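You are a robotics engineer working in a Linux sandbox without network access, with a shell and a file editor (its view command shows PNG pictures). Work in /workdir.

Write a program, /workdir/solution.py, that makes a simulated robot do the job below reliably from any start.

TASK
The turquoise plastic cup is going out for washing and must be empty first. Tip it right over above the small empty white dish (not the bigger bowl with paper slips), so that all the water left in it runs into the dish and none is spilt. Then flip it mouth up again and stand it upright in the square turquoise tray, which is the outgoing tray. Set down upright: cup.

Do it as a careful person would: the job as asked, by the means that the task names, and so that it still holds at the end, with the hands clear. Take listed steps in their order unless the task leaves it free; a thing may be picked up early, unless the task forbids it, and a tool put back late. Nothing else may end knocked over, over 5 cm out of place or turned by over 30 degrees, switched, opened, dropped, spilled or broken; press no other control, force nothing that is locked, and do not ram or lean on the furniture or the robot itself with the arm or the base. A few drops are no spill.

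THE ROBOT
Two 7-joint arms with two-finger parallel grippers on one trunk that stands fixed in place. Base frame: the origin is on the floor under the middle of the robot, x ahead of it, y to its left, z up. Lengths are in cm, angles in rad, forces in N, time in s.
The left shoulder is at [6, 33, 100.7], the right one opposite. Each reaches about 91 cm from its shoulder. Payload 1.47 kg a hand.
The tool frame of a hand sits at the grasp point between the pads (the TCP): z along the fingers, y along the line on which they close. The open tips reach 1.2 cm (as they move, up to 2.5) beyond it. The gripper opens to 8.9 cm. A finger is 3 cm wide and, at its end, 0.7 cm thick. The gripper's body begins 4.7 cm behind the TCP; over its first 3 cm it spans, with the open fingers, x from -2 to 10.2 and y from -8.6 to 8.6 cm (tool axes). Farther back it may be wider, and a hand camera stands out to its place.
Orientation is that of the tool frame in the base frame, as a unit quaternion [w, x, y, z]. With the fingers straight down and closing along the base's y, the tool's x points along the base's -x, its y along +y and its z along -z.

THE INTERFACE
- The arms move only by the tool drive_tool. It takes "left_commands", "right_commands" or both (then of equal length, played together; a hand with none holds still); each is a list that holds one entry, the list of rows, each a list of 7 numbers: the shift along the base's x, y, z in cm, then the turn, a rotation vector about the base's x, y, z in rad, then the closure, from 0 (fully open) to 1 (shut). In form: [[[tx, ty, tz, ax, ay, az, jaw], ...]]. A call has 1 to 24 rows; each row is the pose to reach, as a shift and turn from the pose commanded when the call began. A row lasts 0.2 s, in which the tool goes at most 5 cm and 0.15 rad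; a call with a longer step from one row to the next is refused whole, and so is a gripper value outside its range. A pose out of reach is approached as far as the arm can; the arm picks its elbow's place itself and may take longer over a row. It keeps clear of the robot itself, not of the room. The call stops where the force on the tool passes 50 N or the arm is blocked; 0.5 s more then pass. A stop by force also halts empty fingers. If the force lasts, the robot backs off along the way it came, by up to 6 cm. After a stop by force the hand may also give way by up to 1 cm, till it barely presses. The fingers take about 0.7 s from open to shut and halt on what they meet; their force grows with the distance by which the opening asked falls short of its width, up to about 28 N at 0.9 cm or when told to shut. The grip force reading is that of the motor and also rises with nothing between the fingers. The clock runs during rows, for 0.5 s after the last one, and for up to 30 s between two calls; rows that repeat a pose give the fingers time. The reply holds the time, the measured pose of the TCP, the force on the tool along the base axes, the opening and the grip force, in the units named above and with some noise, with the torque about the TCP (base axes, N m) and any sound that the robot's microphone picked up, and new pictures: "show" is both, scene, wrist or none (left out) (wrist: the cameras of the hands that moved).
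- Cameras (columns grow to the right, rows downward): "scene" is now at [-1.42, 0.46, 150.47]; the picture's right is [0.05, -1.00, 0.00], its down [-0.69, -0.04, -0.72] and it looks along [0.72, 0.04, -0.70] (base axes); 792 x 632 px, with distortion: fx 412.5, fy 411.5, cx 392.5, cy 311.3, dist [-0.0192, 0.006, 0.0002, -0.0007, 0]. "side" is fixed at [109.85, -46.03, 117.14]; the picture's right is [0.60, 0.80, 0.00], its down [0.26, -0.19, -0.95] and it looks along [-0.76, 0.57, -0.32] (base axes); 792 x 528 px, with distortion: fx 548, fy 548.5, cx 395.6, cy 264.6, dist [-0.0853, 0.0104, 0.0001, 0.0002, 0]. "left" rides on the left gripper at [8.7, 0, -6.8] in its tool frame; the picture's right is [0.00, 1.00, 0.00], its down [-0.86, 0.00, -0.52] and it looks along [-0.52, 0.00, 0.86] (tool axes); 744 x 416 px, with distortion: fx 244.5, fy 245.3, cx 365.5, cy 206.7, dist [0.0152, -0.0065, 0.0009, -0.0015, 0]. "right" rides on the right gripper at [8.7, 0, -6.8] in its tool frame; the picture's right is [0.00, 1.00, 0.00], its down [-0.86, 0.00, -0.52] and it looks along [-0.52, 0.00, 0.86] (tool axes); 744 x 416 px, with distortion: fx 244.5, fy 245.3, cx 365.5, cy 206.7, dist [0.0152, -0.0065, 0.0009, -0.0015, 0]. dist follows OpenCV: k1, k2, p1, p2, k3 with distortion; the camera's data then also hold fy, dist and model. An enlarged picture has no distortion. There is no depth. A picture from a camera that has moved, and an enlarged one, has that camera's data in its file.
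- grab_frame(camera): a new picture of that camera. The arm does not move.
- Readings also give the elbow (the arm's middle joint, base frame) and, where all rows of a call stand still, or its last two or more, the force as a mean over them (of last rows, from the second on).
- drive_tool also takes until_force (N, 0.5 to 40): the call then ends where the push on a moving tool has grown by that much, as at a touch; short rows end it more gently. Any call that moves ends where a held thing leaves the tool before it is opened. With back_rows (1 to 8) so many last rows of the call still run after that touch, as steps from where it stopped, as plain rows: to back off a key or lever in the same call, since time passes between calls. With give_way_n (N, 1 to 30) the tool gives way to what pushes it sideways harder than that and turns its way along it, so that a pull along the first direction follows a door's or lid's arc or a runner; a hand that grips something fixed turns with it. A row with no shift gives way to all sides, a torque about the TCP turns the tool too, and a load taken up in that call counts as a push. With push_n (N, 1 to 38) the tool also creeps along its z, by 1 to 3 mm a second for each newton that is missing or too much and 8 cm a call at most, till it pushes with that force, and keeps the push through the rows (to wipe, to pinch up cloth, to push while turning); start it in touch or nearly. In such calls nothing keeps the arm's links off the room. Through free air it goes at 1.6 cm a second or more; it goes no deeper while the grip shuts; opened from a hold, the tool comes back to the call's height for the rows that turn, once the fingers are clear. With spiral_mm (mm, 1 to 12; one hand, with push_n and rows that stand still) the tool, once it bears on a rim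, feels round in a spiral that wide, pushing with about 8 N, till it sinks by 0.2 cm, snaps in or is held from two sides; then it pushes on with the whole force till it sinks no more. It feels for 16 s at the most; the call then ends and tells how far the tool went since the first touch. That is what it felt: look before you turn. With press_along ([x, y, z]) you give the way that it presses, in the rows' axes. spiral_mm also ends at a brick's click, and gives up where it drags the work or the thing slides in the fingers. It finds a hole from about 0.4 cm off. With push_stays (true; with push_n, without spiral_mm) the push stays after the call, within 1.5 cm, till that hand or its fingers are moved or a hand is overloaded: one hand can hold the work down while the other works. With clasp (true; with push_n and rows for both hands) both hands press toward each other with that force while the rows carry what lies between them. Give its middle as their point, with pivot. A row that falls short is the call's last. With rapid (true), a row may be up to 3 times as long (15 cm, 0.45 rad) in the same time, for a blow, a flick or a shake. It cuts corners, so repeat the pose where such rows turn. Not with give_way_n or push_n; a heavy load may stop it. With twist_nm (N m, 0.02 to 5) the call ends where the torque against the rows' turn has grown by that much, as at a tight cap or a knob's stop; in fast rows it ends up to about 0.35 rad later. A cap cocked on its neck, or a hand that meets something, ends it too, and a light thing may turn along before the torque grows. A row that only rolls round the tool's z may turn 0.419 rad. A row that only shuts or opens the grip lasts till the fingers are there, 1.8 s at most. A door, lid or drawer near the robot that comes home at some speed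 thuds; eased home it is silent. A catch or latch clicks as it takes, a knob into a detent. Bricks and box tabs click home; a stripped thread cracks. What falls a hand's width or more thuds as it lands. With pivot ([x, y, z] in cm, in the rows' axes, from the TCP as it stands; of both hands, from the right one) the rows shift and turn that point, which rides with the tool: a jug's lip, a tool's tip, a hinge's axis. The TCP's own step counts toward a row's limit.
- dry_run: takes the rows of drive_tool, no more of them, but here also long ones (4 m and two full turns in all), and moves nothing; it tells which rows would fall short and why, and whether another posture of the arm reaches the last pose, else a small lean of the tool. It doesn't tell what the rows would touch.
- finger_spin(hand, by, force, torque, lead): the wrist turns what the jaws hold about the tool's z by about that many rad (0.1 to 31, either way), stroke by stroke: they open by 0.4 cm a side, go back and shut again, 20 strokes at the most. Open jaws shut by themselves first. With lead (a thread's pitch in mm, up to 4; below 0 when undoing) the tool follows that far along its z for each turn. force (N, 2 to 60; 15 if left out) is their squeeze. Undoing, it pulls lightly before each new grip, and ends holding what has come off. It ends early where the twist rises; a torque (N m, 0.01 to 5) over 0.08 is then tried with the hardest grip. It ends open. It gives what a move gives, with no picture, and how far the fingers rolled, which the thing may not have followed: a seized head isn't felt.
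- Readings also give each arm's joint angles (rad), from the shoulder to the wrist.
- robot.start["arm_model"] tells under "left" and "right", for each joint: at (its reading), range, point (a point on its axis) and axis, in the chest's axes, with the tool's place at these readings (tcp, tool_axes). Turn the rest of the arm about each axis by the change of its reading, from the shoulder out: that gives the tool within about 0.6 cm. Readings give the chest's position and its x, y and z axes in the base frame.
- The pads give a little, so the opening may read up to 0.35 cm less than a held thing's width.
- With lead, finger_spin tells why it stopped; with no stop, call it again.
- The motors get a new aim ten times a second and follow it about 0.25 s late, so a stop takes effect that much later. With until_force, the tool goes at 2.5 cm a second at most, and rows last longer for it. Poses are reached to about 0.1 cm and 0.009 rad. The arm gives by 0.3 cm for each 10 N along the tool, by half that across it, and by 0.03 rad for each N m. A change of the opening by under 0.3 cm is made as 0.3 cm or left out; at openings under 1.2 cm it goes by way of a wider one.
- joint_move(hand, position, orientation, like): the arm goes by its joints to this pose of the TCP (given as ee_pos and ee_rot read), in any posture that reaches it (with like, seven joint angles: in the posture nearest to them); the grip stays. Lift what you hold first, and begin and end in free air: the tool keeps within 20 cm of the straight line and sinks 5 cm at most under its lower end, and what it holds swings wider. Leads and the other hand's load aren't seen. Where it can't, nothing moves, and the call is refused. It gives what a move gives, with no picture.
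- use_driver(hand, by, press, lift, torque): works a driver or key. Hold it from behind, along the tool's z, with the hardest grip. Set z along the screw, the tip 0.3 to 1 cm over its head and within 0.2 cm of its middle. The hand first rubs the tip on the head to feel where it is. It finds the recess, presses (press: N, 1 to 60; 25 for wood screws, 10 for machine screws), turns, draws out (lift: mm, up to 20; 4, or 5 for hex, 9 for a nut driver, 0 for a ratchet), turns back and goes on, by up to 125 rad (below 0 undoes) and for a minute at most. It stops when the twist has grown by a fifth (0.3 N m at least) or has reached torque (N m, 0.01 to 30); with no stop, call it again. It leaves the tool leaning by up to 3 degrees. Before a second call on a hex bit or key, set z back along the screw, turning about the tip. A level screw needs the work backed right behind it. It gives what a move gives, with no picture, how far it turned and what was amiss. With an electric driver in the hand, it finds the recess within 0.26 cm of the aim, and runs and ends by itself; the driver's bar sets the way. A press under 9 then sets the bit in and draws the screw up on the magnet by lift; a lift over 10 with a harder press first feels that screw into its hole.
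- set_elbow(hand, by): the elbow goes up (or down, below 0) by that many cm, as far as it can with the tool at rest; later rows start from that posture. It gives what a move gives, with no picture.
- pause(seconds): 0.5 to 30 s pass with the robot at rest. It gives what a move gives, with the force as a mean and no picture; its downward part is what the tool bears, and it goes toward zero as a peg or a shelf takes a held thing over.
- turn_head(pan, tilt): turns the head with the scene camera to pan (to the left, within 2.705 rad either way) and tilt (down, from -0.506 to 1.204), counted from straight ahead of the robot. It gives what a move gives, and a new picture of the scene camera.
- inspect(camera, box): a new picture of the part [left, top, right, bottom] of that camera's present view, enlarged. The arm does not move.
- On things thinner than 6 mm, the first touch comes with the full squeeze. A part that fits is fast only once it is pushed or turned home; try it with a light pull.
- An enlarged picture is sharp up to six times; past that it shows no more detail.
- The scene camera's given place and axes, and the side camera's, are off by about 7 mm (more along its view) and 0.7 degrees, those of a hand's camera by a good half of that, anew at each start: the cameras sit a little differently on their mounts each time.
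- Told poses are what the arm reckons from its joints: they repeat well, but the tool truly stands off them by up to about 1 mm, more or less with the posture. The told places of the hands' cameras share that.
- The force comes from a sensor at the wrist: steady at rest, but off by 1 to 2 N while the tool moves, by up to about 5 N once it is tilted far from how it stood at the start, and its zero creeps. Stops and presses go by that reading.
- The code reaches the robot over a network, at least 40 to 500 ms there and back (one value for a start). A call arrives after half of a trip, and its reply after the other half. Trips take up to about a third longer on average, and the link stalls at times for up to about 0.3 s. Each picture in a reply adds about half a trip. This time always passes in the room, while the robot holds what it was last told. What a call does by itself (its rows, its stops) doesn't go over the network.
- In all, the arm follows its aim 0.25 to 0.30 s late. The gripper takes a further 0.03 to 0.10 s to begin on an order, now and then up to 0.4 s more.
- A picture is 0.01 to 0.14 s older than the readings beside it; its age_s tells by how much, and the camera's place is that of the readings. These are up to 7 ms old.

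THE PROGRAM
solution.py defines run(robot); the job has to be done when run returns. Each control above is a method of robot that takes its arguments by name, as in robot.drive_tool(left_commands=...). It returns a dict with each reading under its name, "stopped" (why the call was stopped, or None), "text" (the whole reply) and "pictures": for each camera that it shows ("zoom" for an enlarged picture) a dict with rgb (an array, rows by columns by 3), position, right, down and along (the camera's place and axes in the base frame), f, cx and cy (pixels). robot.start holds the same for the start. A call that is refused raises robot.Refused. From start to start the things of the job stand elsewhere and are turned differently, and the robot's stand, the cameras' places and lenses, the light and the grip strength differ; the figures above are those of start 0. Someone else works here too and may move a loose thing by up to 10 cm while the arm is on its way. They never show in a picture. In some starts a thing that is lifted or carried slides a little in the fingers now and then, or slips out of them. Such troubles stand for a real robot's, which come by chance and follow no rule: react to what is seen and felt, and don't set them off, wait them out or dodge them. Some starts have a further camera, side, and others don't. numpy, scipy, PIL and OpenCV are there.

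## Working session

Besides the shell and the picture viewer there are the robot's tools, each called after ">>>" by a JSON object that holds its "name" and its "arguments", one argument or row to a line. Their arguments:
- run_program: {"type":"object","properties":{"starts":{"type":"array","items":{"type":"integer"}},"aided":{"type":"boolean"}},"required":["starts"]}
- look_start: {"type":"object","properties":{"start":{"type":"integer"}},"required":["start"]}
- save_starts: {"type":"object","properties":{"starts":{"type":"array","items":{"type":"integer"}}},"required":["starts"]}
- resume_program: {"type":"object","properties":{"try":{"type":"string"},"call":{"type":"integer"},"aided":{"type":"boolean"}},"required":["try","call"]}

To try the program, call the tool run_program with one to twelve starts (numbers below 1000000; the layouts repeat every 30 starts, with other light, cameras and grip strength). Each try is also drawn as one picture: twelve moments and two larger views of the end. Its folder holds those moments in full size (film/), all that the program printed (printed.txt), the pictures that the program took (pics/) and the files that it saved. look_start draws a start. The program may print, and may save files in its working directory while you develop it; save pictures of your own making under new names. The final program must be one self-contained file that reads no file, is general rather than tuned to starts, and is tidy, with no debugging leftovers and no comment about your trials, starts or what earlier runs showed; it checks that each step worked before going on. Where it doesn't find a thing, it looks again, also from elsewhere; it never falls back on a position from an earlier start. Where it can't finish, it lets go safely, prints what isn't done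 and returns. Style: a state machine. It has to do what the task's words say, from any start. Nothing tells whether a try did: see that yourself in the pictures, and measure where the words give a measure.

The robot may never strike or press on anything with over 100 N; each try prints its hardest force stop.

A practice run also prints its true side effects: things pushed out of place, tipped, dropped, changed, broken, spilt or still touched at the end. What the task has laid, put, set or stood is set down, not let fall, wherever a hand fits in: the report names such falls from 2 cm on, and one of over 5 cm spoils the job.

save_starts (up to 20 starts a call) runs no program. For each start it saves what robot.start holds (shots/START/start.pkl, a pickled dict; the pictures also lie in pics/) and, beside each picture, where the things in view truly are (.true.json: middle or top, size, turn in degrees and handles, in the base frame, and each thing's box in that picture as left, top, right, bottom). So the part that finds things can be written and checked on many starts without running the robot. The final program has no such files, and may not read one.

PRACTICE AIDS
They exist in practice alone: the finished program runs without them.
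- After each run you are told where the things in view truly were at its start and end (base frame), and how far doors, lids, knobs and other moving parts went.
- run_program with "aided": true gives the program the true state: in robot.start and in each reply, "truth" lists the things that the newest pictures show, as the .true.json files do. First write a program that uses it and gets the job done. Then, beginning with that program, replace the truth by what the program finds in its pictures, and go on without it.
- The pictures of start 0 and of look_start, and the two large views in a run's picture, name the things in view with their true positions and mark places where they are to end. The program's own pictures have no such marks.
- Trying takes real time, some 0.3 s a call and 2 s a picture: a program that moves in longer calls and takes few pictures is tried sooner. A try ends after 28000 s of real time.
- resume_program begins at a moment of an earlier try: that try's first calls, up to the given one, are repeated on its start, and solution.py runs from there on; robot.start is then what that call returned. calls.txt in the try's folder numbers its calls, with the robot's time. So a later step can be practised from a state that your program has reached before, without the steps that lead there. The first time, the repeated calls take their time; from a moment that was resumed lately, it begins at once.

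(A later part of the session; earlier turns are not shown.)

```bash
cd /workdir && cat src/c_plan.py src/d_rig.py
```

```text
# ------------------------------------------------------------------------- planning

# The hand as balls in the tool frame: x, y, z, radius.
HAND_BALLS = np.array(
    [(0.0, side * y, z, r) for side in (-1, 1)
     for y, z, r in ((4.2, 0.3, 1.6), (4.6, -2.5, 1.7), (6.8, -5.8, 1.6), (2.6, -7.2, 2.9), (1.7, -11.5, 3.5))]
    + [(-4.2, 0, -9.2, 2.0), (-4.2, 0, -10.8, 2.0), (9.0, 0, -8.2, 2.2), (5.5, 0, -11.3, 1.0),
       (0, 0, -15.5, 4.0), (0, 0, -20.5, 4.0), (0, 0, -26.0, 4.2)])
LINK_RADII = np.array([4.5, 4.5, 4.6, 4.6, 4.8, 5.5, 7.0, 7.5])
BALL_RADII = np.r_[HAND_BALLS[:, 3], LINK_RADII]

POUR_HOLD, CARRY_HOLD = 6.0, 6.5       # the TCP above the cup's foot, to pour and just to carry
LOWEST_HOLD = 4.6                      # below this the hand comes too near the desk
GRIP_SHORT = 0.4                       # the TCP before the cup's axis
PITCHES = np.radians([15.0, 21.0, 28.0, 36.0])
LEANS = (0.0, 0.08, 0.16, 0.24, 0.32)
AIMS = np.array([(0.0, 0.0), (-1.0, 0.0), (-2.0, 0.0), (1.5, 0.0), (0.0, 1.3), (1.3, 1.3)])
WATCH = np.array([-0.15, -0.85, 0.0, 2.28, 0.28, 1.33, 2.45])  # the joints of an idle arm
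STAND_OFF = 9.0                        # the open hand comes and goes this far along its z
HOVER_Z = 105.0                        # of the TCP, where the arm may swing freely
CARRY_Z = DISH_TOP_Z + 1.2             # of the cup's foot
RIGHTING_Z = 88.5                      # of the TCP, where a fallen cup can be turned upright
POUR_GAP = 1.5                         # between the dish's rim and the lowest part above it
WRIST_REACH = 64.9                     # from the shoulder, with the arm straight
ELBOW_OUT = 46.0                       # the links stay this near the robot's middle plane
MAST, MAST_ROOM = xyz(-3.0, 0.0, 0.0), 7.0  # the post that bears the head
SWING_FLOOR_Z = 91.0                   # a swing of the joints keeps the whole arm above this
HANDOVER_COST = 5.0


class Arm:
    """The kinematics of one arm, for many postures at once."""

    def __init__(self, start, hand):
        model = start["arm_model"][hand]
        chest = Pose(np.array(start["chest position"]), np.array(start["chest axes"]).T)
        self.hand = hand
        self.zero = np.array(model["at"])
        self.low, self.high = np.array(model["range"]).T
        self.points = chest.place + apply(chest.axes, model["point"])
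        self.axes = unit(apply(chest.axes, model["axis"]))
        self.tool = within(chest, Pose(model["tcp"], Rotation.from_matrix(np.transpose(model["tool_axes"])).as_matrix()))
        self.cross = np.cross(np.eye(3), self.axes[:, None])
        self.shoulder = self.points[0]
        self.mirror = -np.sign(self.shoulder[1])

    def forward(self, joints):
        """The tool's pose, and a point and the axis of each joint."""
        change = (joints - self.zero)[..., None, None]
        turns = np.eye(3) + np.sin(change) * self.cross + (1 - np.cos(change)) * (self.cross @ self.cross)
        frame = Pose(np.zeros((len(joints), 3)), np.tile(np.eye(3), (len(joints), 1, 1)))
        points, axes = np.empty((2, len(joints), 7, 3))
        for k in range(7):
            points[:, k], axes[:, k] = frame.place + frame.axes @ self.points[k], frame.axes @ self.axes[k]
            turned = frame.axes @ turns[:, k]
            frame = Pose(points[:, k] - turned @ self.points[k], turned)
        return within(frame, self.tool), points, axes

    def solve(self, joints, goal, rounds):
        """Go toward the goal by the least joint motion, as the robot's own drive does."""
        for _ in range(rounds):
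            tool, points, axes = self.forward(joints)
            error = np.c_[goal.place - tool.place, 20.0 * turn_between(tool.axes, goal.axes)]
            rates = np.concatenate([np.cross(axes, tool.place[:, None] - points), 20.0 * axes], -1)
            gram = np.swapaxes(rates, 1, 2) @ rates + 0.5 * np.eye(6)
            step = (rates @ np.linalg.solve(gram, error[..., None]))[..., 0]
            joints = joints + step / np.maximum(1.0, np.abs(step).max(-1, keepdims=True) / 0.4)
        return joints

    def balls(self, tool, points, axes):
        """The middles of the balls that stand for the hand and the arm."""
        wrist, elbow = points[:, 5], points[:, 3]
        back = -self.mirror * axes[:, 4]
        links = [wrist + 4.0 * axes[:, 5], wrist - 4.0 * axes[:, 5], wrist + 6.0 * back, wrist + 12.0 * back,
                 wrist + 18.0 * back, (wrist + 18.0 * back + elbow) / 2, elbow, (elbow + self.shoulder) / 2]
        hand = tool.place[:, None] + HAND_BALLS[:, :3] @ np.swapaxes(tool.axes, 1, 2)
        return np.concatenate([hand, np.stack(links, 1)], 1)

    def balls_at(self, joints):
        return self.balls(*self.forward(joints[None]))[0]

    def seeds(self, place):
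        """First guesses of postures with the hand level, for all ways of the elbow and the wrist."""
        bearing = self.mirror * self.bearing(place)
        return np.array([(bearing + swing, 0.9, -1.2 * swing, 1.7, roll, bend, -roll)
                         for swing in (-0.35, 0.15, 0.65) for roll in np.linspace(-2.5, 2.5, 5)
                         for bend in (-0.6, 0.7)])

    def bearing(self, place):
        return np.arctan2(place[..., 1] - self.shoulder[1], place[..., 0] - self.shoulder[0])


def upright(place, heading):
    return Pose(place + 0.0 * xyz(heading, 0, 0), turn(xyz(0, 0, heading)))


def facing(cup, toward):
    """The cup's frame, turned about its axis so that x points as nearly as it can toward a direction."""
    across = unit(np.cross(cup.axes[:, 2], toward))
    return Pose(cup.place, np.stack([np.cross(across, cup.axes[:, 2]), across, cup.axes[:, 2] + 0.0 * across], -1))


def side_hold(pitch, height):
    """The tool's pose in the cup's frame: from behind, camera up, dipping by the pitch."""
    level = np.array([[0.0, 0.0, 1.0], [0.0, -1.0, 0.0], [1.0, 0.0, 0.0]])
    return Pose(xyz(-GRIP_SHORT, 0.0 * pitch, height), turn(xyz(0, pitch, 0)) @ level)


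def leaning(hold, lean):
    """The hold with the cup leant forward on the edge of its foot, which raises the wrist."""
    axes, edge = turn(xyz(0, lean, 0)), xyz(CUP_FOOT_R, 0, 0)
    return within(Pose(edge - axes @ edge, axes), hold)


def stood_off(tool):
    return Pose(tool.place - STAND_OFF * tool.axes[..., 2], tool.axes)


def underside(tool):
    """The height of the hand's lowest part."""
    return (tool.place[..., 2:] + tool.axes[..., 2, :] @ HAND_BALLS[:, :3].T - HAND_BALLS[:, 3]).min(-1)


def carrying(place, heading, hold):
    return within(at_height(upright(place, heading), CARRY_Z - np.minimum(underside(hold), 0.0)), hold)


def pouring(dish, heading, side, aim, hold, tilt):
    """The tool's pose with the cup tipped to one side by tilt, its lip low over the dish.

    The hand keeps its heading.  The lip stays a little before the dish's middle, since the
    stream leaves it with some speed; aim shifts it along the heading and toward that side.
    """
    tipped = turn(xyz(side * tilt, 0, 0))
    pointing = (tipped @ hold.axes)[..., 2]
    yaw = turn(xyz(0, 0, heading - np.arctan2(pointing[..., 1], pointing[..., 0])))
    axes = yaw @ tipped
    before = np.interp(tilt, np.radians([0, 45, 70, 120, 180]), [-1.0, 1.0, 1.4, 1.0, 3.0])
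    lip = dish + apply(yaw, xyz(aim[..., 0], side * (before - aim[..., 1]), 0))
    foot = lip - apply(axes, xyz(0, -side * CUP_RIM_R, CUP_HEIGHT))
    tool = within(Pose(foot * (1, 1, 0), axes), hold)
    lowest_cup = min(-CUP_FOOT_R * np.sin(tilt), CUP_HEIGHT * np.cos(tilt) - CUP_RIM_R * np.sin(tilt))
    rise = DISH_TOP_Z + POUR_GAP - np.minimum(underside(tool), lowest_cup)
    return Pose(tool.place + xyz(0, 0, rise), tool.axes)


class Ways(dict):
    """Candidate motions side by side: every entry is an array with one row for each."""

    @classmethod
    def holding(cls, hold, joints, leans=(0.0,)):
        """Ways that begin in this posture, with the cup held so and leant by one of the leans."""
        leans = np.array(leans)
        hold = leaning(hold, leans)
        return cls(cost=20.0 * leans, lean=leans, joints=np.tile(joints, (len(leans), 1)),
                   hold_place=hold.place, hold_axes=hold.axes)

    @classmethod
    def open(cls, height):
        """Ways that leave the posture and the hold's pitch still to be chosen."""
        hold = side_hold(PITCHES, height)
        return cls(cost=4.0 * (PITCHES - PITCHES[0]), hold_place=hold.place, hold_axes=hold.axes)

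    @property
    def count(self):
        return len(self["cost"])

    @property
    def hold(self):
        return Pose(self["hold_place"], self["hold_axes"])

    def take(self, rows):
        return Ways({name: column[rows] for name, column in self.items()})

    def branch(self, **choices):
        ways = self
        for name, values in choices.items():
            count = ways.count
            ways = ways.take(np.repeat(np.arange(count), len(values)))
            ways[name] = np.asarray(values)[np.tile(np.arange(len(values)), count)]
        return ways

    def best(self, count, alike=0.6):
        """The cheapest ways, and of those whose joints are now alike only one."""
        order = np.argsort(self["cost"])
        kinds = np.c_[self["joints"] / alike, self["hold_axes"][:, 2] / 0.02][order].round()
        return self.take(order[np.sort(np.unique(kinds, axis=0, return_index=True)[1])][:count])

    def cheapest(self):
        return self.take(self["cost"].argmin()) if self.count else None


def cheapest_of(ways):
    return min((way for way in ways if way is not None), key=lambda way: way["cost"], default=None)


def short_of(value, wanted):
    return np.maximum(wanted - value, 0.0) ** 2


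class Planner:
    """Plays candidate motions of one arm through and rates them."""

    def __init__(self, arm, desk, dish, tray, other_balls):
        self.arm, self.desk, self.dish, self.tray, self.other_balls = arm, desk, dish, tray, other_balls

    def strain(self, joints, goal=None, hold=None):
        """What a posture costs for nearness to things and to the arm's limits; inf if it won't do."""
        arm, desk = self.arm, self.desk
        tool, points, axes = arm.forward(joints)
        balls = arm.balls(tool, points, axes)

        def from_post(place, radius, top):
            return np.hypot(np.maximum(apart(balls, place) - radius, 0), np.maximum(balls[..., 2] - top, 0))

        others = np.linalg.norm(balls[:, 4::2, None] - self.other_balls[4::2], axis=-1) - BALL_RADII[4::2]
        room = np.min([balls[..., 2] - MAT_Z, from_post(self.dish, DISH_R + 0.4, DISH_TOP_Z),
                       from_post(self.tray, 1.35 * TRAY_HALF, TRAY_TOP_Z),
                       desk.lookup(desk.to_tall, balls) - 1.0], axis=0) - BALL_RADII
        room = np.minimum(room.min(-1), (others.min(-1) - BALL_RADII[4::2]).min(-1) - 3.0)
        room = np.minimum(room, (from_post(arm.shoulder, 8.0, arm.shoulder[2] + 8.0) - BALL_RADII)[:, :-5].min(-1))
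        room = np.minimum(room, (apart(balls, MAST) - MAST_ROOM - BALL_RADII).min(-1))
        room = np.minimum(room, ELBOW_OUT - np.abs(balls[..., 1]).max(-1))
        if hold is not None:
            middle = within(within(tool, inverse(hold)), Pose(CUP_MIDDLE, np.eye(3))).place
            room = np.minimum(room, desk.lookup(desk.to_tall, middle) - CUP_RIM_R - 2.5)
        clutter = (desk.lookup(desk.to_low, balls) - BALL_RADII).min(-1)
        slack = np.minimum(joints - arm.low, arm.high - joints).min(-1)
        spare = WRIST_REACH - np.linalg.norm(points[:, 5] - arm.shoulder, axis=-1)
        cost = (short_of(room, 2.5) + 0.1 * short_of(clutter, 2.0) + 20.0 * short_of(slack, 0.3)
                + 0.5 * short_of(spare, 2.5) + 0.1 * joints[:, 2] ** 2)
        works = (room > 0.4) & (slack > 0.04) & (spare > 0.15)
        if goal is not None:
            works &= np.linalg.norm(goal.place - tool.place, axis=-1) < 0.3
            works &= np.linalg.norm(turn_between(tool.axes, goal.axes), axis=-1) < 0.02
        return np.where(works, cost, np.inf)

    def play(self, ways, goal_of, steps, laden=True):
        """Follow goal_of(ways, share) from share 0 to 1, and keep the ways that get through."""
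        ways = Ways(ways, worst=0.0 * ways["cost"])
        for step in range(1, steps + 1):
            if not ways.count:
                break
            goal = goal_of(ways, step / steps)
            joints = self.arm.solve(ways["joints"], goal, 4)
            jump = np.abs(joints - ways["joints"]).max(-1)
            cost = self.strain(joints, goal, ways.hold if laden else None) + 10.0 * short_of(-jump, -0.45)
            ways.update(joints=joints, worst=np.maximum(ways["worst"], cost), cost=ways["cost"] + 0.1 * jump)
            ways = ways.take(np.isfinite(cost) & (jump < 0.9))
        return Ways(ways, cost=ways["cost"] + ways["worst"])

    def go(self, ways, end_of, steps, laden=True):
        """Play straight moves from where the ways are to the poses end_of(ways)."""
        if not ways.count:
            return ways
        here, end = self.arm.forward(ways["joints"])[0], end_of(ways)
        ways = Ways(ways, a=here.place, b=here.axes, c=end.place, d=end.axes)
        return self.play(ways, lambda w, share: between(Pose(w["a"], w["b"]), Pose(w["c"], w["d"]), share),
                         steps, laden)

    def enter(self, ways, pose_of, place):
        """Give open ways all the postures in which the tool has the pose pose_of(ways), near a place."""
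        ways = ways.branch(joints=self.arm.seeds(place))
        joints = (self.arm.solve(ways["joints"], pose_of(ways), 25) + np.pi) % (2 * np.pi) - np.pi
        works = np.isfinite(self.strain(joints, pose_of(ways), ways.hold)) & (joints[:, 1] > 0.0)
        return Ways(ways, joints=joints).take(works).best(500, 0.35)

    def leave(self, ways, pose_of):
        """Continue ways that end at the cup: draw back, rise and check the swing home."""
        ways = self.go(ways, lambda w: stood_off(pose_of(w)), 3, laden=False)
        ways = self.go(ways, lambda w: at_height(stood_off(pose_of(w)), HOVER_Z), 5, laden=False)
        if ways.count:
            swing = np.concatenate([WATCH + share * (ways["joints"] - WATCH) for share in np.arange(1, 8) / 8])
            lowest = (self.arm.balls(*self.arm.forward(swing))[..., 2] - BALL_RADII).min(-1)
            strain = np.where(lowest > SWING_FLOOR_Z, self.strain(swing), np.inf)
            ways["cost"] = ways["cost"] + strain.reshape(7, -1).max(0)
        return ways.take(np.isfinite(ways["cost"]))

    def carry(self, ways, place, heading):
        """Bring the cup over a place, at any heading.  Open ways take any posture there."""
        def above(w):
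            return carrying(place, w[heading], w.hold)

        ways = ways.branch(askew=np.radians(np.arange(-66.0, 67.0, 4.0 if "lean" in ways else 12.0)))
        ways.update({heading: self.arm.bearing(place) + ways["askew"], "cost": ways["cost"] + 0.2 * ways["askew"] ** 2})
        return self.go(ways, above, 10) if "joints" in ways else self.enter(ways, above, place)

    def pour(self, ways):
        """Continue ways that hold the cup: over to the dish, right over and back."""
        def tipped(w, share):
            return pouring(self.dish, w["pour_heading"], w["side"], w["aim"], w.hold, share * np.pi)

        nearer = self.dish + 2.0 * unit((self.arm.shoulder - self.dish) * (1, 1, 0))
        ways = self.carry(ways, nearer, "pour_heading").branch(side=(-1.0, 1.0), aim=AIMS)
        ways["cost"] = ways["cost"] + 0.6 * (ways["aim"] ** 2).sum(-1)
        ways = ways.take(np.abs(ways["joints"][:, 6] + self.arm.mirror * ways["side"] * np.pi) < 4.2)
        ways = self.go(ways, lambda w: tipped(w, 0.0), 1)
        ways = self.play(Ways(ways, before=ways["joints"]), tipped, 12)
        return Ways(ways, joints=ways["before"]).best(120)

    def put(self, ways, place, heading="put_heading"):
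        """Continue ways that hold the cup: stand it at the place, let go, draw back and swing home."""
        def standing(w):
            return within(upright(place, w[heading]), w.hold)

        ways = self.carry(ways, place, heading)
        ways = self.leave(self.go(Ways(ways, before=ways["joints"]), standing, 2), standing)
        return Ways(ways, joints=ways["before"], hover=ways["joints"])

    def fetch(self, ways, cup):
        """Begin ways by fetching the standing cup, which is putting it there played backward."""
        ways = self.put(Ways(ways, after=ways["joints"]), cup, "grasp_heading")
        toward = xyz(np.cos(ways["grasp_heading"]), np.sin(ways["grasp_heading"]), 0.0)
        return Ways(ways, joints=ways["after"], entry=ways["hover"], toward=toward).best(80)

    def pick_up(self, ways, cup):
        """Begin open ways by taking a cup that lies or leans, and righting it in the air."""
        def grasping(w):
            return within(facing(cup, w["toward"]), w.hold)

        ways = ways.branch(toward=ring(np.arange(24) * np.pi / 12, 1.0, 0.0)[0] @ cup.axes.T)
        ways = self.enter(ways.take(underside(grasping(ways)) > MAT_Z), grasping, cup.place)
        ways = self.leave(Ways(ways, before=ways["joints"]), grasping)
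        ways = Ways(ways, joints=ways["before"], entry=ways["joints"]).best(60)
        ways = self.go(ways, lambda w: at_height(grasping(w), RIGHTING_Z), 2)
        return self.carry(ways, cup.place, "level_heading").best(80)

    def finish(self, ways):
        """The best of the ways, ending in the tray or else, at a price, in a handover."""
        ends = [self.put(ways, self.tray).cheapest(), Ways(ways, cost=ways["cost"] + HANDOVER_COST).cheapest()]
        return cheapest_of(ends)

# --------------------------------------------------------------------------- moving

ROW_CM, ROW_RAD, MOST_ROWS = 4.6, 0.13, 23
OPEN_WIDTH = 8.9


class Setback(Exception):
    """A step did not go as it should."""


def row_lengths(first, second):
    """How many rows the step from one pose to another needs."""
    return max(np.linalg.norm(second.place - first.place) / ROW_CM,
               np.linalg.norm(turn_between(first.axes, second.axes)) / ROW_RAD)


def eased(first, second, count):
    """Poses of a straight move that begins and ends gently."""
    return [between(first, second, share * share * (3 - 2 * share)) for share in np.arange(1, count + 1) / count]


class Readings(dict):
    """What the robot told at one moment."""

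    def tool(self, hand):
        w, x, y, z = self[f"{hand}_ee_rot"]
        return Pose(np.array(self[f"{hand}_ee_pos"], float), Rotation.from_quat([x, y, z, w]).as_matrix())

    def joints(self, hand):
        return np.array(self[f"{hand}_joint angles"], float)

    def width(self, hand):
        return self[f"{hand}_gripper_width"]


class Rig:
    """The robot's controls in terms of poses and views."""

    def __init__(self, robot):
        self.robot = robot
        self.now = Readings(robot.start)
        self.arms = {hand: Arm(robot.start, hand) for hand in HANDS}
        self.openings = dict.fromkeys(HANDS, OPEN_WIDTH)
        self.mounts = {}
        self.mat_colours = {}

    def call(self, control, **arguments):
        """Run a control.  Returns why it stopped early, if it did."""
        try:
            reply = getattr(self.robot, control)(**arguments)
        except self.robot.Refused as refusal:
            raise Setback(f"{control} was refused: {refusal}") from refusal
        self.now = Readings({**self.now, **reply})
        return reply.get("stopped")

    def drive(self, hand, poses, **options):
        here, closure = self.now.tool(hand), 1.0 - self.openings[hand] / OPEN_WIDTH
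        rows = [np.r_[pose.place - here.place, turn_between(here.axes, pose.axes), closure].tolist() for pose in poses]
        return self.call("drive_tool", **{f"{hand}_commands": [rows]}, **options)

    def follow(self, hand, poses):
        """Go through the poses, a row or more for each, and check that the hand kept to them."""
        rows, last = [], self.now.tool(hand)
        for pose in poses:
            count = int(row_lengths(last, pose)) + 1
            rows += [between(last, pose, (k + 1) / count) for k in range(count)]
            last = pose
        for first in range(0, len(rows), MOST_ROWS):
            part = rows[first:first + MOST_ROWS]
            stopped, here = self.drive(hand, part), self.now.tool(hand)
            if stopped:
                raise Setback(stopped)
            if np.linalg.norm(here.place - part[-1].place) > 1.0 or row_lengths(here, part[-1]) > 0.8:
                raise Setback(f"the {hand} hand fell short of its pose")

    def move(self, hand, goal, speed=0.9):
        """Go straight to a pose, at no more than this share of the top speed."""
        here = self.now.tool(hand)
        count = 1.5 * row_lengths(here, goal) / speed + 1
        legs = int(np.ceil(count / MOST_ROWS))
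        for leg in range(legs):
            ends = between(here, goal, leg / legs), between(here, goal, (leg + 1) / legs)
            self.follow(hand, eased(*ends, int(np.ceil(count / legs))))

    def swing(self, hand, joints):
        """Go to a posture by the joints, in legs short enough to keep to their straight line."""
        first = self.now.joints(hand)
        if np.abs(joints - first).max() < 0.05:
            return
        legs = int(np.abs(joints - first)[:6].max() / 1.5) + 1
        for like in np.linspace(first, joints, legs + 1)[1:]:
            pose = self.arms[hand].forward(like[None])[0]
            x, y, z, w = Rotation.from_matrix(pose.axes[0]).as_quat().tolist()
            stopped = self.call("joint_move", hand=hand, position=pose.place[0].tolist(),
                                orientation=[w, x, y, z], like=like.tolist())
            if stopped:
                raise Setback(stopped)

    def grip(self, hand, opening):
        self.openings[hand] = min(opening, OPEN_WIDTH)
        self.drive(hand, 3 * [self.now.tool(hand)])

    def snap(self, camera):
        """The readings with a new picture of the camera."""
        self.call("grab_frame", camera=camera)
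        return self.now

    def view(self, camera, moment):
        """The camera's view at a moment, with the robot's own parts left out."""
        view = View(moment["pictures"][camera])
        for hand, arm in self.arms.items():
            if hand == camera:
                view.remount(moment.tool(hand), self.mounts[hand])
                hide_hand(view, moment.tool(hand), moment.width(hand))
            else:
                hide_balls(view, arm.balls_at(moment.joints(hand)), BALL_RADII)
        view.mat = self.mat_colours[camera] = view.mat_colour(self.mat_colours.get(camera, MAT_COLOUR))
        return view
```

```bash
cd /workdir && cat src/e_job.py
```

```text
# -------------------------------------------------------------------------- the job

FOOTPRINT = {"cup": 6.5, "dish": 7.0, "tray": 7.5}

# Postures that look down on the desk: from above its middle, from nearer, from farther out.
LOOKOUTS = np.array([(0.27, 0.35, 0.0, 1.27, 0.0, 1.52, -2.87),
                     (0.25, -0.2, 0.0, 1.85, 0.0, 1.45, -2.89),
                     (0.25, 0.62, 0.0, 0.88, 0.0, 1.55, -2.89)])
TILTS = np.radians(np.r_[np.arange(0.0, 28.0, 4.0), np.arange(28.0, 124.0, 2.5), np.linspace(126.0, 180.0, 11)])
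CARRY_SPEED = 0.45
SQUEEZE = 0.32             # the fingers are asked to close by about this much more than they can
FINGER_PLAY = 0.7          # between a pad and the cup that it lets go of
MOVED = 1.5                # a thing seen this far from its place calls for a new plan
SLID = 0.5                 # and so does a cup that has slid this far in the fingers
DRAIN_S = 3.0
TOUCH_N = 4.0
MOST_VISITS = 16           # of any one state, before the job is given up


def other(hand):
    return HANDS[1 - HANDS.index(hand)]


def grip_width(height):
    """What the fingers read on the cup at this height of the TCP."""
    return 2 * (CUP_FOOT_R + CUP_FLARE * height) + 0.15


def around(place, reach):
    return [(middle - reach, middle + reach) for middle in place[:2]]


def tilt_of(cup):
    return np.arccos(np.clip(cup.axes[2, 2], -1.0, 1.0))


def mouth_of(cup):
    return cup.place + CUP_HEIGHT * cup.axes[:, 2]


class Job:
    """The state machine.  Each state is a method that returns the next state, or None at the end."""

    def __init__(self, robot):
        self.rig = Rig(robot)
        self.kinds = {"cup": CUP, "dish": DISH, "tray": TRAY}
        self.poses = {}       # of the things, as last seen
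        self.biases = {}      # what a camera at rest misjudges a thing's place by
        self.desk = None
        self.hand = None      # the one at work; the other watches
        self.way = None       # its plan
        self.hold = None      # its tool's pose in the cup's frame, while it has the cup
        self.width = None     # and its opening when that was last known
        self.target = None    # where it is to stand the cup
        self.emptied = False
        self.dropped = False  # the cup came to where it is by a fall

    def run(self):
        state, visits = self.survey, Counter()
        while state is not None:
            visits[state] += 1
            if visits[state] > MOST_VISITS:
                state = self.give_up
            try:
                state = state()
            except Setback as setback:
                print(f"{state.__name__}: {setback}")
                state = self.recover

    # ---- what is known

    @property
    def tool(self):
        return self.rig.now.tool(self.hand)

    @property
    def held(self):
        """The pose of the cup in the hand."""
        return within(self.tool, inverse(self.hold))

    @property
    def dish(self):
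        return self.poses["dish"].place

    @property
    def tray(self):
        return xyz(*self.poses["tray"].place[:2], TRAY_FLOOR_Z)

    def has_fallen(self):
        return self.kinds["cup"] is FALLEN_CUP

    def has_slid(self):
        """Whether the cup sits otherwise in the fingers than when the way was planned."""
        return np.linalg.norm(leaning(self.hold, self.way["lean"]).place - self.way.hold.place) > SLID

    def is_delivered(self):
        in_tray = apart(self.poses["cup"].place, self.tray) < TRAY_HALF - CUP_FOOT_R + 0.5
        return in_tray and self.emptied and not self.dropped and not self.has_fallen()

    # ---- sensing

    def squeeze(self, least_width):
        """Tighten the fingers until they press on the cup; False if they get to the least width.

        They are never told to shut, which would wedge the tapered cup out of them.
        """
        rig, hand = self.rig, self.hand
        while rig.now.width(hand) > least_width and rig.now.width(hand) - rig.openings[hand] < SQUEEZE / 2:
            rig.grip(hand, rig.openings[hand] - SQUEEZE)
        return rig.now.width(hand) > least_width

    def feel(self):
        """Keep hold of the cup and follow its sliding: the opening tells how far up it the fingers are."""
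        if not self.squeeze(grip_width(0.0)):
            self.let_go(dropped=True)
            raise Setback("the cup has left the fingers")
        width = self.rig.now.width(self.hand)
        self.hold = Pose(self.hold.place + (width - self.width) / (2 * CUP_FLARE) * UP, self.hold.axes)
        self.width = width

    def look(self, camera):
        """A new view.  Away from the tray, whose colour it shares, it also shows how the cup is held."""
        if self.hold is None:
            return self.rig.view(camera, self.rig.snap(camera))
        self.feel()
        view = self.rig.view(camera, self.rig.snap(camera))
        if camera == self.hand and apart(self.held.place, self.tray) > 13.0:
            cup = held_cup(view, self.held)
            self.hold = self.hold if cup is None else within(inverse(cup), self.tool)
        return view.without(cup_hull(self.held))

    def search(self, name, views, area=WORK_AREA, least_seen=0.4):
        """Look for one thing, with what could be mistaken for it or stand before it left out."""
        if name == "cup" and "tray" in self.poses:
            views = [view.without(tray_hull(self.poses["tray"])) for view in views]
        elif name != "cup" and "cup" in self.poses and self.hold is None:
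            views = [view.without(cup_hull(self.poses["cup"])) for view in views]
        return find(views, self.kinds[name], area, least_seen)

    def identify(self, name, views):
        """Find a thing anywhere on the desk.  Once it has been handled, the cup may have fallen over."""
        if name == "cup" and self.hand is not None:
            self.kinds[name] = FALLEN_CUP
            cup = self.search(name, views)
            if cup is not None and tilt_of(cup) > 0.25:
                return cup
            self.kinds[name] = CUP
        return self.search(name, views)

    def locate(self, *names):
        """Find things anew, with more cameras where one is hidden or seems to have moved.

        Returns for each how far it is from where it was, or None if no camera shows it.
        """
        views, found, open_names = {}, {}, names
        for camera in (self.hand, other(self.hand), "scene"):
            views[camera] = self.look(camera)
            for name in open_names:
                usable = [view if source == self.hand else view.shifted(-self.biases[source, name])
                          for source, view in views.items() if source == self.hand or (source, name) in self.biases]
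                match = self.search(name, usable, around(self.poses[name].place, 14.0), 0.55)
                if match is not None:
                    found[name] = match
            moves = {name: apart(match.place, self.poses[name].place) for name, match in found.items()}
            open_names = [name for name in names if moves.get(name, np.inf) > MOVED]
            if not open_names:
                break
        self.poses.update(found)
        return [moves.get(name) for name in names]

    # ---- planning

    def planner(self, hand):
        return Planner(self.rig.arms[hand], self.desk, self.dish, self.tray, self.rig.arms[other(hand)].balls_at(WATCH))

    def from_here(self, leans=(0.0,)):
        return Ways.holding(self.hold, self.rig.now.joints(self.hand), leans)

    def rest_of_job(self, hand):
        """Ways for a hand to go on with the cup, wherever it will have fetched it."""
        if self.emptied:
            return self.planner(hand).put(Ways.open(CARRY_HOLD), self.tray).best(120)
        return self.planner(hand).pour(Ways.open(POUR_HOLD))

    def best_way(self, hand):
        """How a hand best takes the cup, so that it can do the rest."""
        planner, cup = self.planner(hand), self.poses["cup"]
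        if self.has_fallen():
            return planner.finish(planner.pick_up(Ways.open(POUR_HOLD), cup))
        fetched = planner.fetch(self.rest_of_job(hand), cup.place)
        return fetched.cheapest() if self.emptied else planner.finish(fetched)

    def free_spots(self):
        """Bare places on the mat, well apart, the likeliest to suit both hands first."""
        cells = self.desk.cells[::3, ::3].reshape(-1, 3)
        room = np.min([self.desk.lookup(self.desk.mat, cells) - 5.0, self.desk.lookup(self.desk.to_tall, cells) - 12.0,
                       apart(cells, self.dish) - 13.0, apart(cells, self.tray) - 14.0], axis=0)
        cells = cells[room > 0.0]
        spots = []
        for cell in cells[np.argsort(apart(cells, xyz(58.0, 0.0, 0.0)))]:
            if all(apart(cell, spot) > 7.0 for spot in spots):
                spots.append(cell)
        return spots[:10]

    def grasp_pose(self):
        return within(facing(self.poses["cup"], self.way["toward"]), self.way.hold)

    def pour_pose(self, tilt):
        way = self.way
        return pouring(self.dish, way["pour_heading"], way["side"], way["aim"], self.hold, tilt)

    def put_pose(self):
        return within(upright(self.target, self.way["put_heading"]), leaning(self.hold, self.way["lean"]))

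    # ---- acting

    def park(self, hand):
        tool = self.rig.now.tool(hand)
        if tool.place[2] < HOVER_Z - 1.0:
            self.rig.move(hand, at_height(tool, HOVER_Z))
        self.rig.swing(hand, WATCH)

    def tip(self, tilts):
        """Roll the cup through the tilts, a part at a time so as to follow its sliding."""
        for part in np.array_split(tilts, len(tilts) // 20 + 1):
            self.feel()
            self.rig.follow(self.hand, [self.pour_pose(tilt) for tilt in part])

    def carry_to(self, spot):
        """Bring the cup over a spot of the mat, if there is a way."""
        way = self.planner(self.hand).put(self.from_here(LEANS), spot).cheapest()
        if way is not None:
            self.way, self.target = way, spot
            self.rig.move(self.hand, carrying(spot, way["put_heading"], way.hold), CARRY_SPEED)
            self.look(self.hand)
        return way is not None

    def let_go(self, dropped):
        self.poses["cup"] = upright(xyz(*self.held.place[:2], MAT_Z), 0.0)
        self.hold, self.dropped = None, dropped

    # ---- the states

    def survey(self):
        """Find the three things and what else stands about, from one lookout after another."""
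        rig = self.rig
        moments = {hand: [rig.snap(hand)] for hand in HANDS}
        for lookout in LOOKOUTS:
            views = []
            for hand in HANDS:
                rig.swing(hand, lookout)
            for hand in HANDS:
                moments[hand] = [moments[hand][-1], rig.snap(hand)]
                if hand not in rig.mounts:
                    rig.mounts[hand] = mount_error([moment["pictures"][hand] for moment in moments[hand]],
                                                   moments[hand][0].tool(hand))
                views += [rig.view(hand, moment) for moment in moments[hand]]
            missing = set(self.kinds)
            for name in ("tray", "cup", "dish", "tray"):
                found = self.identify(name, views) if name in missing else None
                if found is not None:
                    self.poses[name] = found
                    missing.remove(name)
            if "cup" not in missing:
                missing -= {name for name, pose in self.poses.items()
                            if apart(pose.place, self.poses["cup"].place) < FOOTPRINT[name] + CUP_HEIGHT}
            if not missing:
                self.desk = Desk(views, [(pose.place + pose.axes @ CUP_MIDDLE, FOOTPRINT[name])
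                                         for name, pose in self.poses.items()])
                return self.take_watch
        print("Not found on the desk:", ", ".join(sorted(missing)))
        return self.give_up

    def take_watch(self):
        """Park both arms, and learn how the things look from there and from the head."""
        for hand in HANDS:
            self.park(hand)
        if self.is_delivered():
            return self.finish
        if self.has_fallen() and not self.emptied:
            print("The cup fell over before it was emptied, so its water is not all in the dish.")
        self.biases = {}
        for camera, most in (("left", 2.5), ("right", 2.5), ("scene", 5.5)):
            view = self.look(camera)
            for name, pose in self.poses.items():
                found = self.search(name, [view], around(pose.place, most + 5.0))
                if found is not None and apart(found.place, pose.place) < most:
                    self.biases[camera, name] = found.place - pose.place
        return self.plan

    def plan(self):
        """Choose the hand and its way."""
        ways = {hand: self.best_way(hand) for hand in HANDS}
        self.way = cheapest_of(ways.values())
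        if self.way is None:
            print("Neither hand has a clear way.")
            return self.give_up
        self.hand = next(hand for hand in HANDS if ways[hand] is self.way)
        return self.approach

    def approach(self):
        """Come down behind the cup and put the open fingers round it, looking at every stop."""
        rig, hand = self.rig, self.hand
        rig.swing(hand, self.way["entry"])
        if max(move or 0.0 for move in self.locate("cup", "dish", "tray")) > MOVED:
            return self.start_over
        rig.move(hand, stood_off(self.grasp_pose()))
        cup, = self.locate("cup")
        if cup is None:
            raise Setback("the cup is not where it was")
        if cup > MOVED:
            return self.start_over
        rig.move(hand, stood_off(self.grasp_pose()), 0.3)
        rig.move(hand, self.grasp_pose(), 0.35)
        return self.grasp

    def grasp(self):
        """Centre the fingers on the cup and close them."""
        rig, hand = self.rig, self.hand
        expected = facing(self.poses["cup"], self.way["toward"])
        cup = held_cup(self.look(hand), expected)
        if cup is not None and np.linalg.norm(mouth_of(cup) - mouth_of(expected)) < MOVED:
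            self.poses["cup"] = Pose(expected.place + mouth_of(cup) - mouth_of(expected), expected.axes)
            rig.move(hand, self.grasp_pose(), 0.2)
            width = grip_width(self.way.hold.place[2])
            rig.grip(hand, width - SQUEEZE)
            if self.squeeze(width - 0.6) and rig.now.width(hand) < width + 0.6:
                self.hold, self.width = self.way.hold, rig.now.width(hand)
                return self.right_up if self.has_fallen() else self.lift
            rig.grip(hand, OPEN_WIDTH)
        rig.move(hand, stood_off(self.tool), 0.4)
        raise Setback("the cup is not between the fingers")

    def right_up(self):
        """Raise the fallen cup and turn it upright."""
        self.kinds["cup"] = CUP
        self.rig.move(self.hand, at_height(self.tool, RIGHTING_Z), CARRY_SPEED)
        self.rig.move(self.hand, carrying(self.poses["cup"].place, self.way["level_heading"], self.hold))
        return self.route

    def lift(self):
        """Bring the cup upright to the height at which it is carried."""
        heading = np.arctan2(-self.held.axes[0, 1], self.held.axes[1, 1])
        self.rig.move(self.hand, carrying(self.held.place, heading, self.hold), 0.25)
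        return self.route

    def route(self):
        """With the cup in hand, look at what comes next and plan the way there."""
        self.locate("tray" if self.emptied else "dish")
        if tilt_of(self.held) > 0.1 or self.held.place[2] < CARRY_Z - 0.6:
            return self.lift
        if self.hold.place[2] < LOWEST_HOLD:
            return self.regrip
        planner = self.planner(self.hand)
        if self.emptied:
            self.way = planner.put(self.from_here(LEANS[:2]), self.tray).cheapest()
        else:
            self.way = planner.finish(planner.pour(self.from_here()))
        if self.way is None:
            return self.regrip
        return self.carry_to_tray if self.emptied else self.carry_to_dish

    def carry_to_dish(self):
        self.rig.move(self.hand, self.pour_pose(0.0), CARRY_SPEED)
        dish, = self.locate("dish")
        return self.route if (dish or 0.0) > MOVED or self.has_slid() else self.pour

    def pour(self):
        """Tip the cup slowly right over, and let it drain."""
        self.tip(TILTS)
        self.rig.call("pause", seconds=DRAIN_S)
        self.feel()
        if tilt_of(self.held) < np.radians(165.0):
            raise Setback("the cup did not go right over")
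        self.emptied = True
        return self.turn_up

    def turn_up(self):
        """Flip the cup mouth up again, the way it came."""
        tilt = tilt_of(self.held)
        self.tip(np.linspace(tilt, 0.0, int(tilt / 0.09) + 2))
        return self.route

    def carry_to_tray(self):
        self.rig.move(self.hand, carrying(self.tray, self.way["put_heading"], self.way.hold), CARRY_SPEED)
        tray, = self.locate("tray")
        self.target = self.tray
        return self.route if (tray or 0.0) > MOVED or self.has_slid() else self.set_down

    def regrip(self):
        """Carry the cup to a bare spot of the mat from which a new hold, by either hand, can do the rest."""
        rests = {hand: self.rest_of_job(hand) for hand in HANDS}
        for spot in self.free_spots():
            if any(self.planner(hand).fetch(rests[hand], spot).count for hand in HANDS) and self.carry_to(spot):
                return self.set_down
        print("There is no spot on the mat from which the cup can go on.")
        return self.give_up

    def set_down(self):
        """Lower the cup until it is felt to stand, and not on a rim."""
        rig, hand, standing = self.rig, self.hand, self.put_pose()
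        rig.move(hand, at_height(standing, standing.place[2] + 4.5), 0.3)
        gaps = np.r_[np.arange(4.0, 1.2, -0.5), np.arange(1.2, -1.9, -0.2)]
        touched = rig.drive(hand, [at_height(standing, standing.place[2] + gap) for gap in gaps], until_force=TOUCH_N)
        self.feel()
        if not touched or self.tool.place[2] > self.put_pose().place[2] + 1.0:
            raise Setback("the cup did not come to stand")
        return self.release

    def release(self):
        """Let go, with the fingers spread no more than needed, draw back and park."""
        rig, hand = self.rig, self.hand
        self.let_go(dropped=False)
        rig.grip(hand, rig.now.width(hand) + 2 * FINGER_PLAY)
        rig.move(hand, stood_off(self.tool), 0.4)
        rig.grip(hand, OPEN_WIDTH)
        self.park(hand)
        return self.check

    def check(self):
        """See that the cup stands where it was put."""
        cup, _ = self.locate("cup", "tray")
        if cup is None:
            raise Setback("the cup is not seen standing")
        return self.finish if self.is_delivered() else self.plan

    def start_over(self):
        self.park(self.hand)
        return self.plan

    def recover(self):
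        """After a setback, go on with the cup if it is still held, else look for it afresh."""
        if self.hold is not None:
            self.feel()
            return self.turn_up if tilt_of(self.held) > 0.5 and "side" in self.way else self.lift
        if self.hand is not None:
            self.rig.grip(self.hand, OPEN_WIDTH)
            self.park(self.hand)
        return self.survey

    def give_up(self):
        """Stand the cup down if it is still held, and get the hands clear."""
        try:
            if self.hold is not None:
                self.recover()()
                if any(self.carry_to(spot) for spot in self.free_spots()):
                    self.set_down()
                    self.release()
            if self.hold is None:
                for hand in HANDS:
                    self.park(hand)
        except Setback as setback:
            print(f"give_up: {setback}")
        print("Not done: the cup is not standing in the tray" + ("." if self.emptied else ", and it is not emptied."))

    def finish(self):
        print("Done: the cup is empty and stands in the tray.")


def run(robot):
    Job(robot).run()
```

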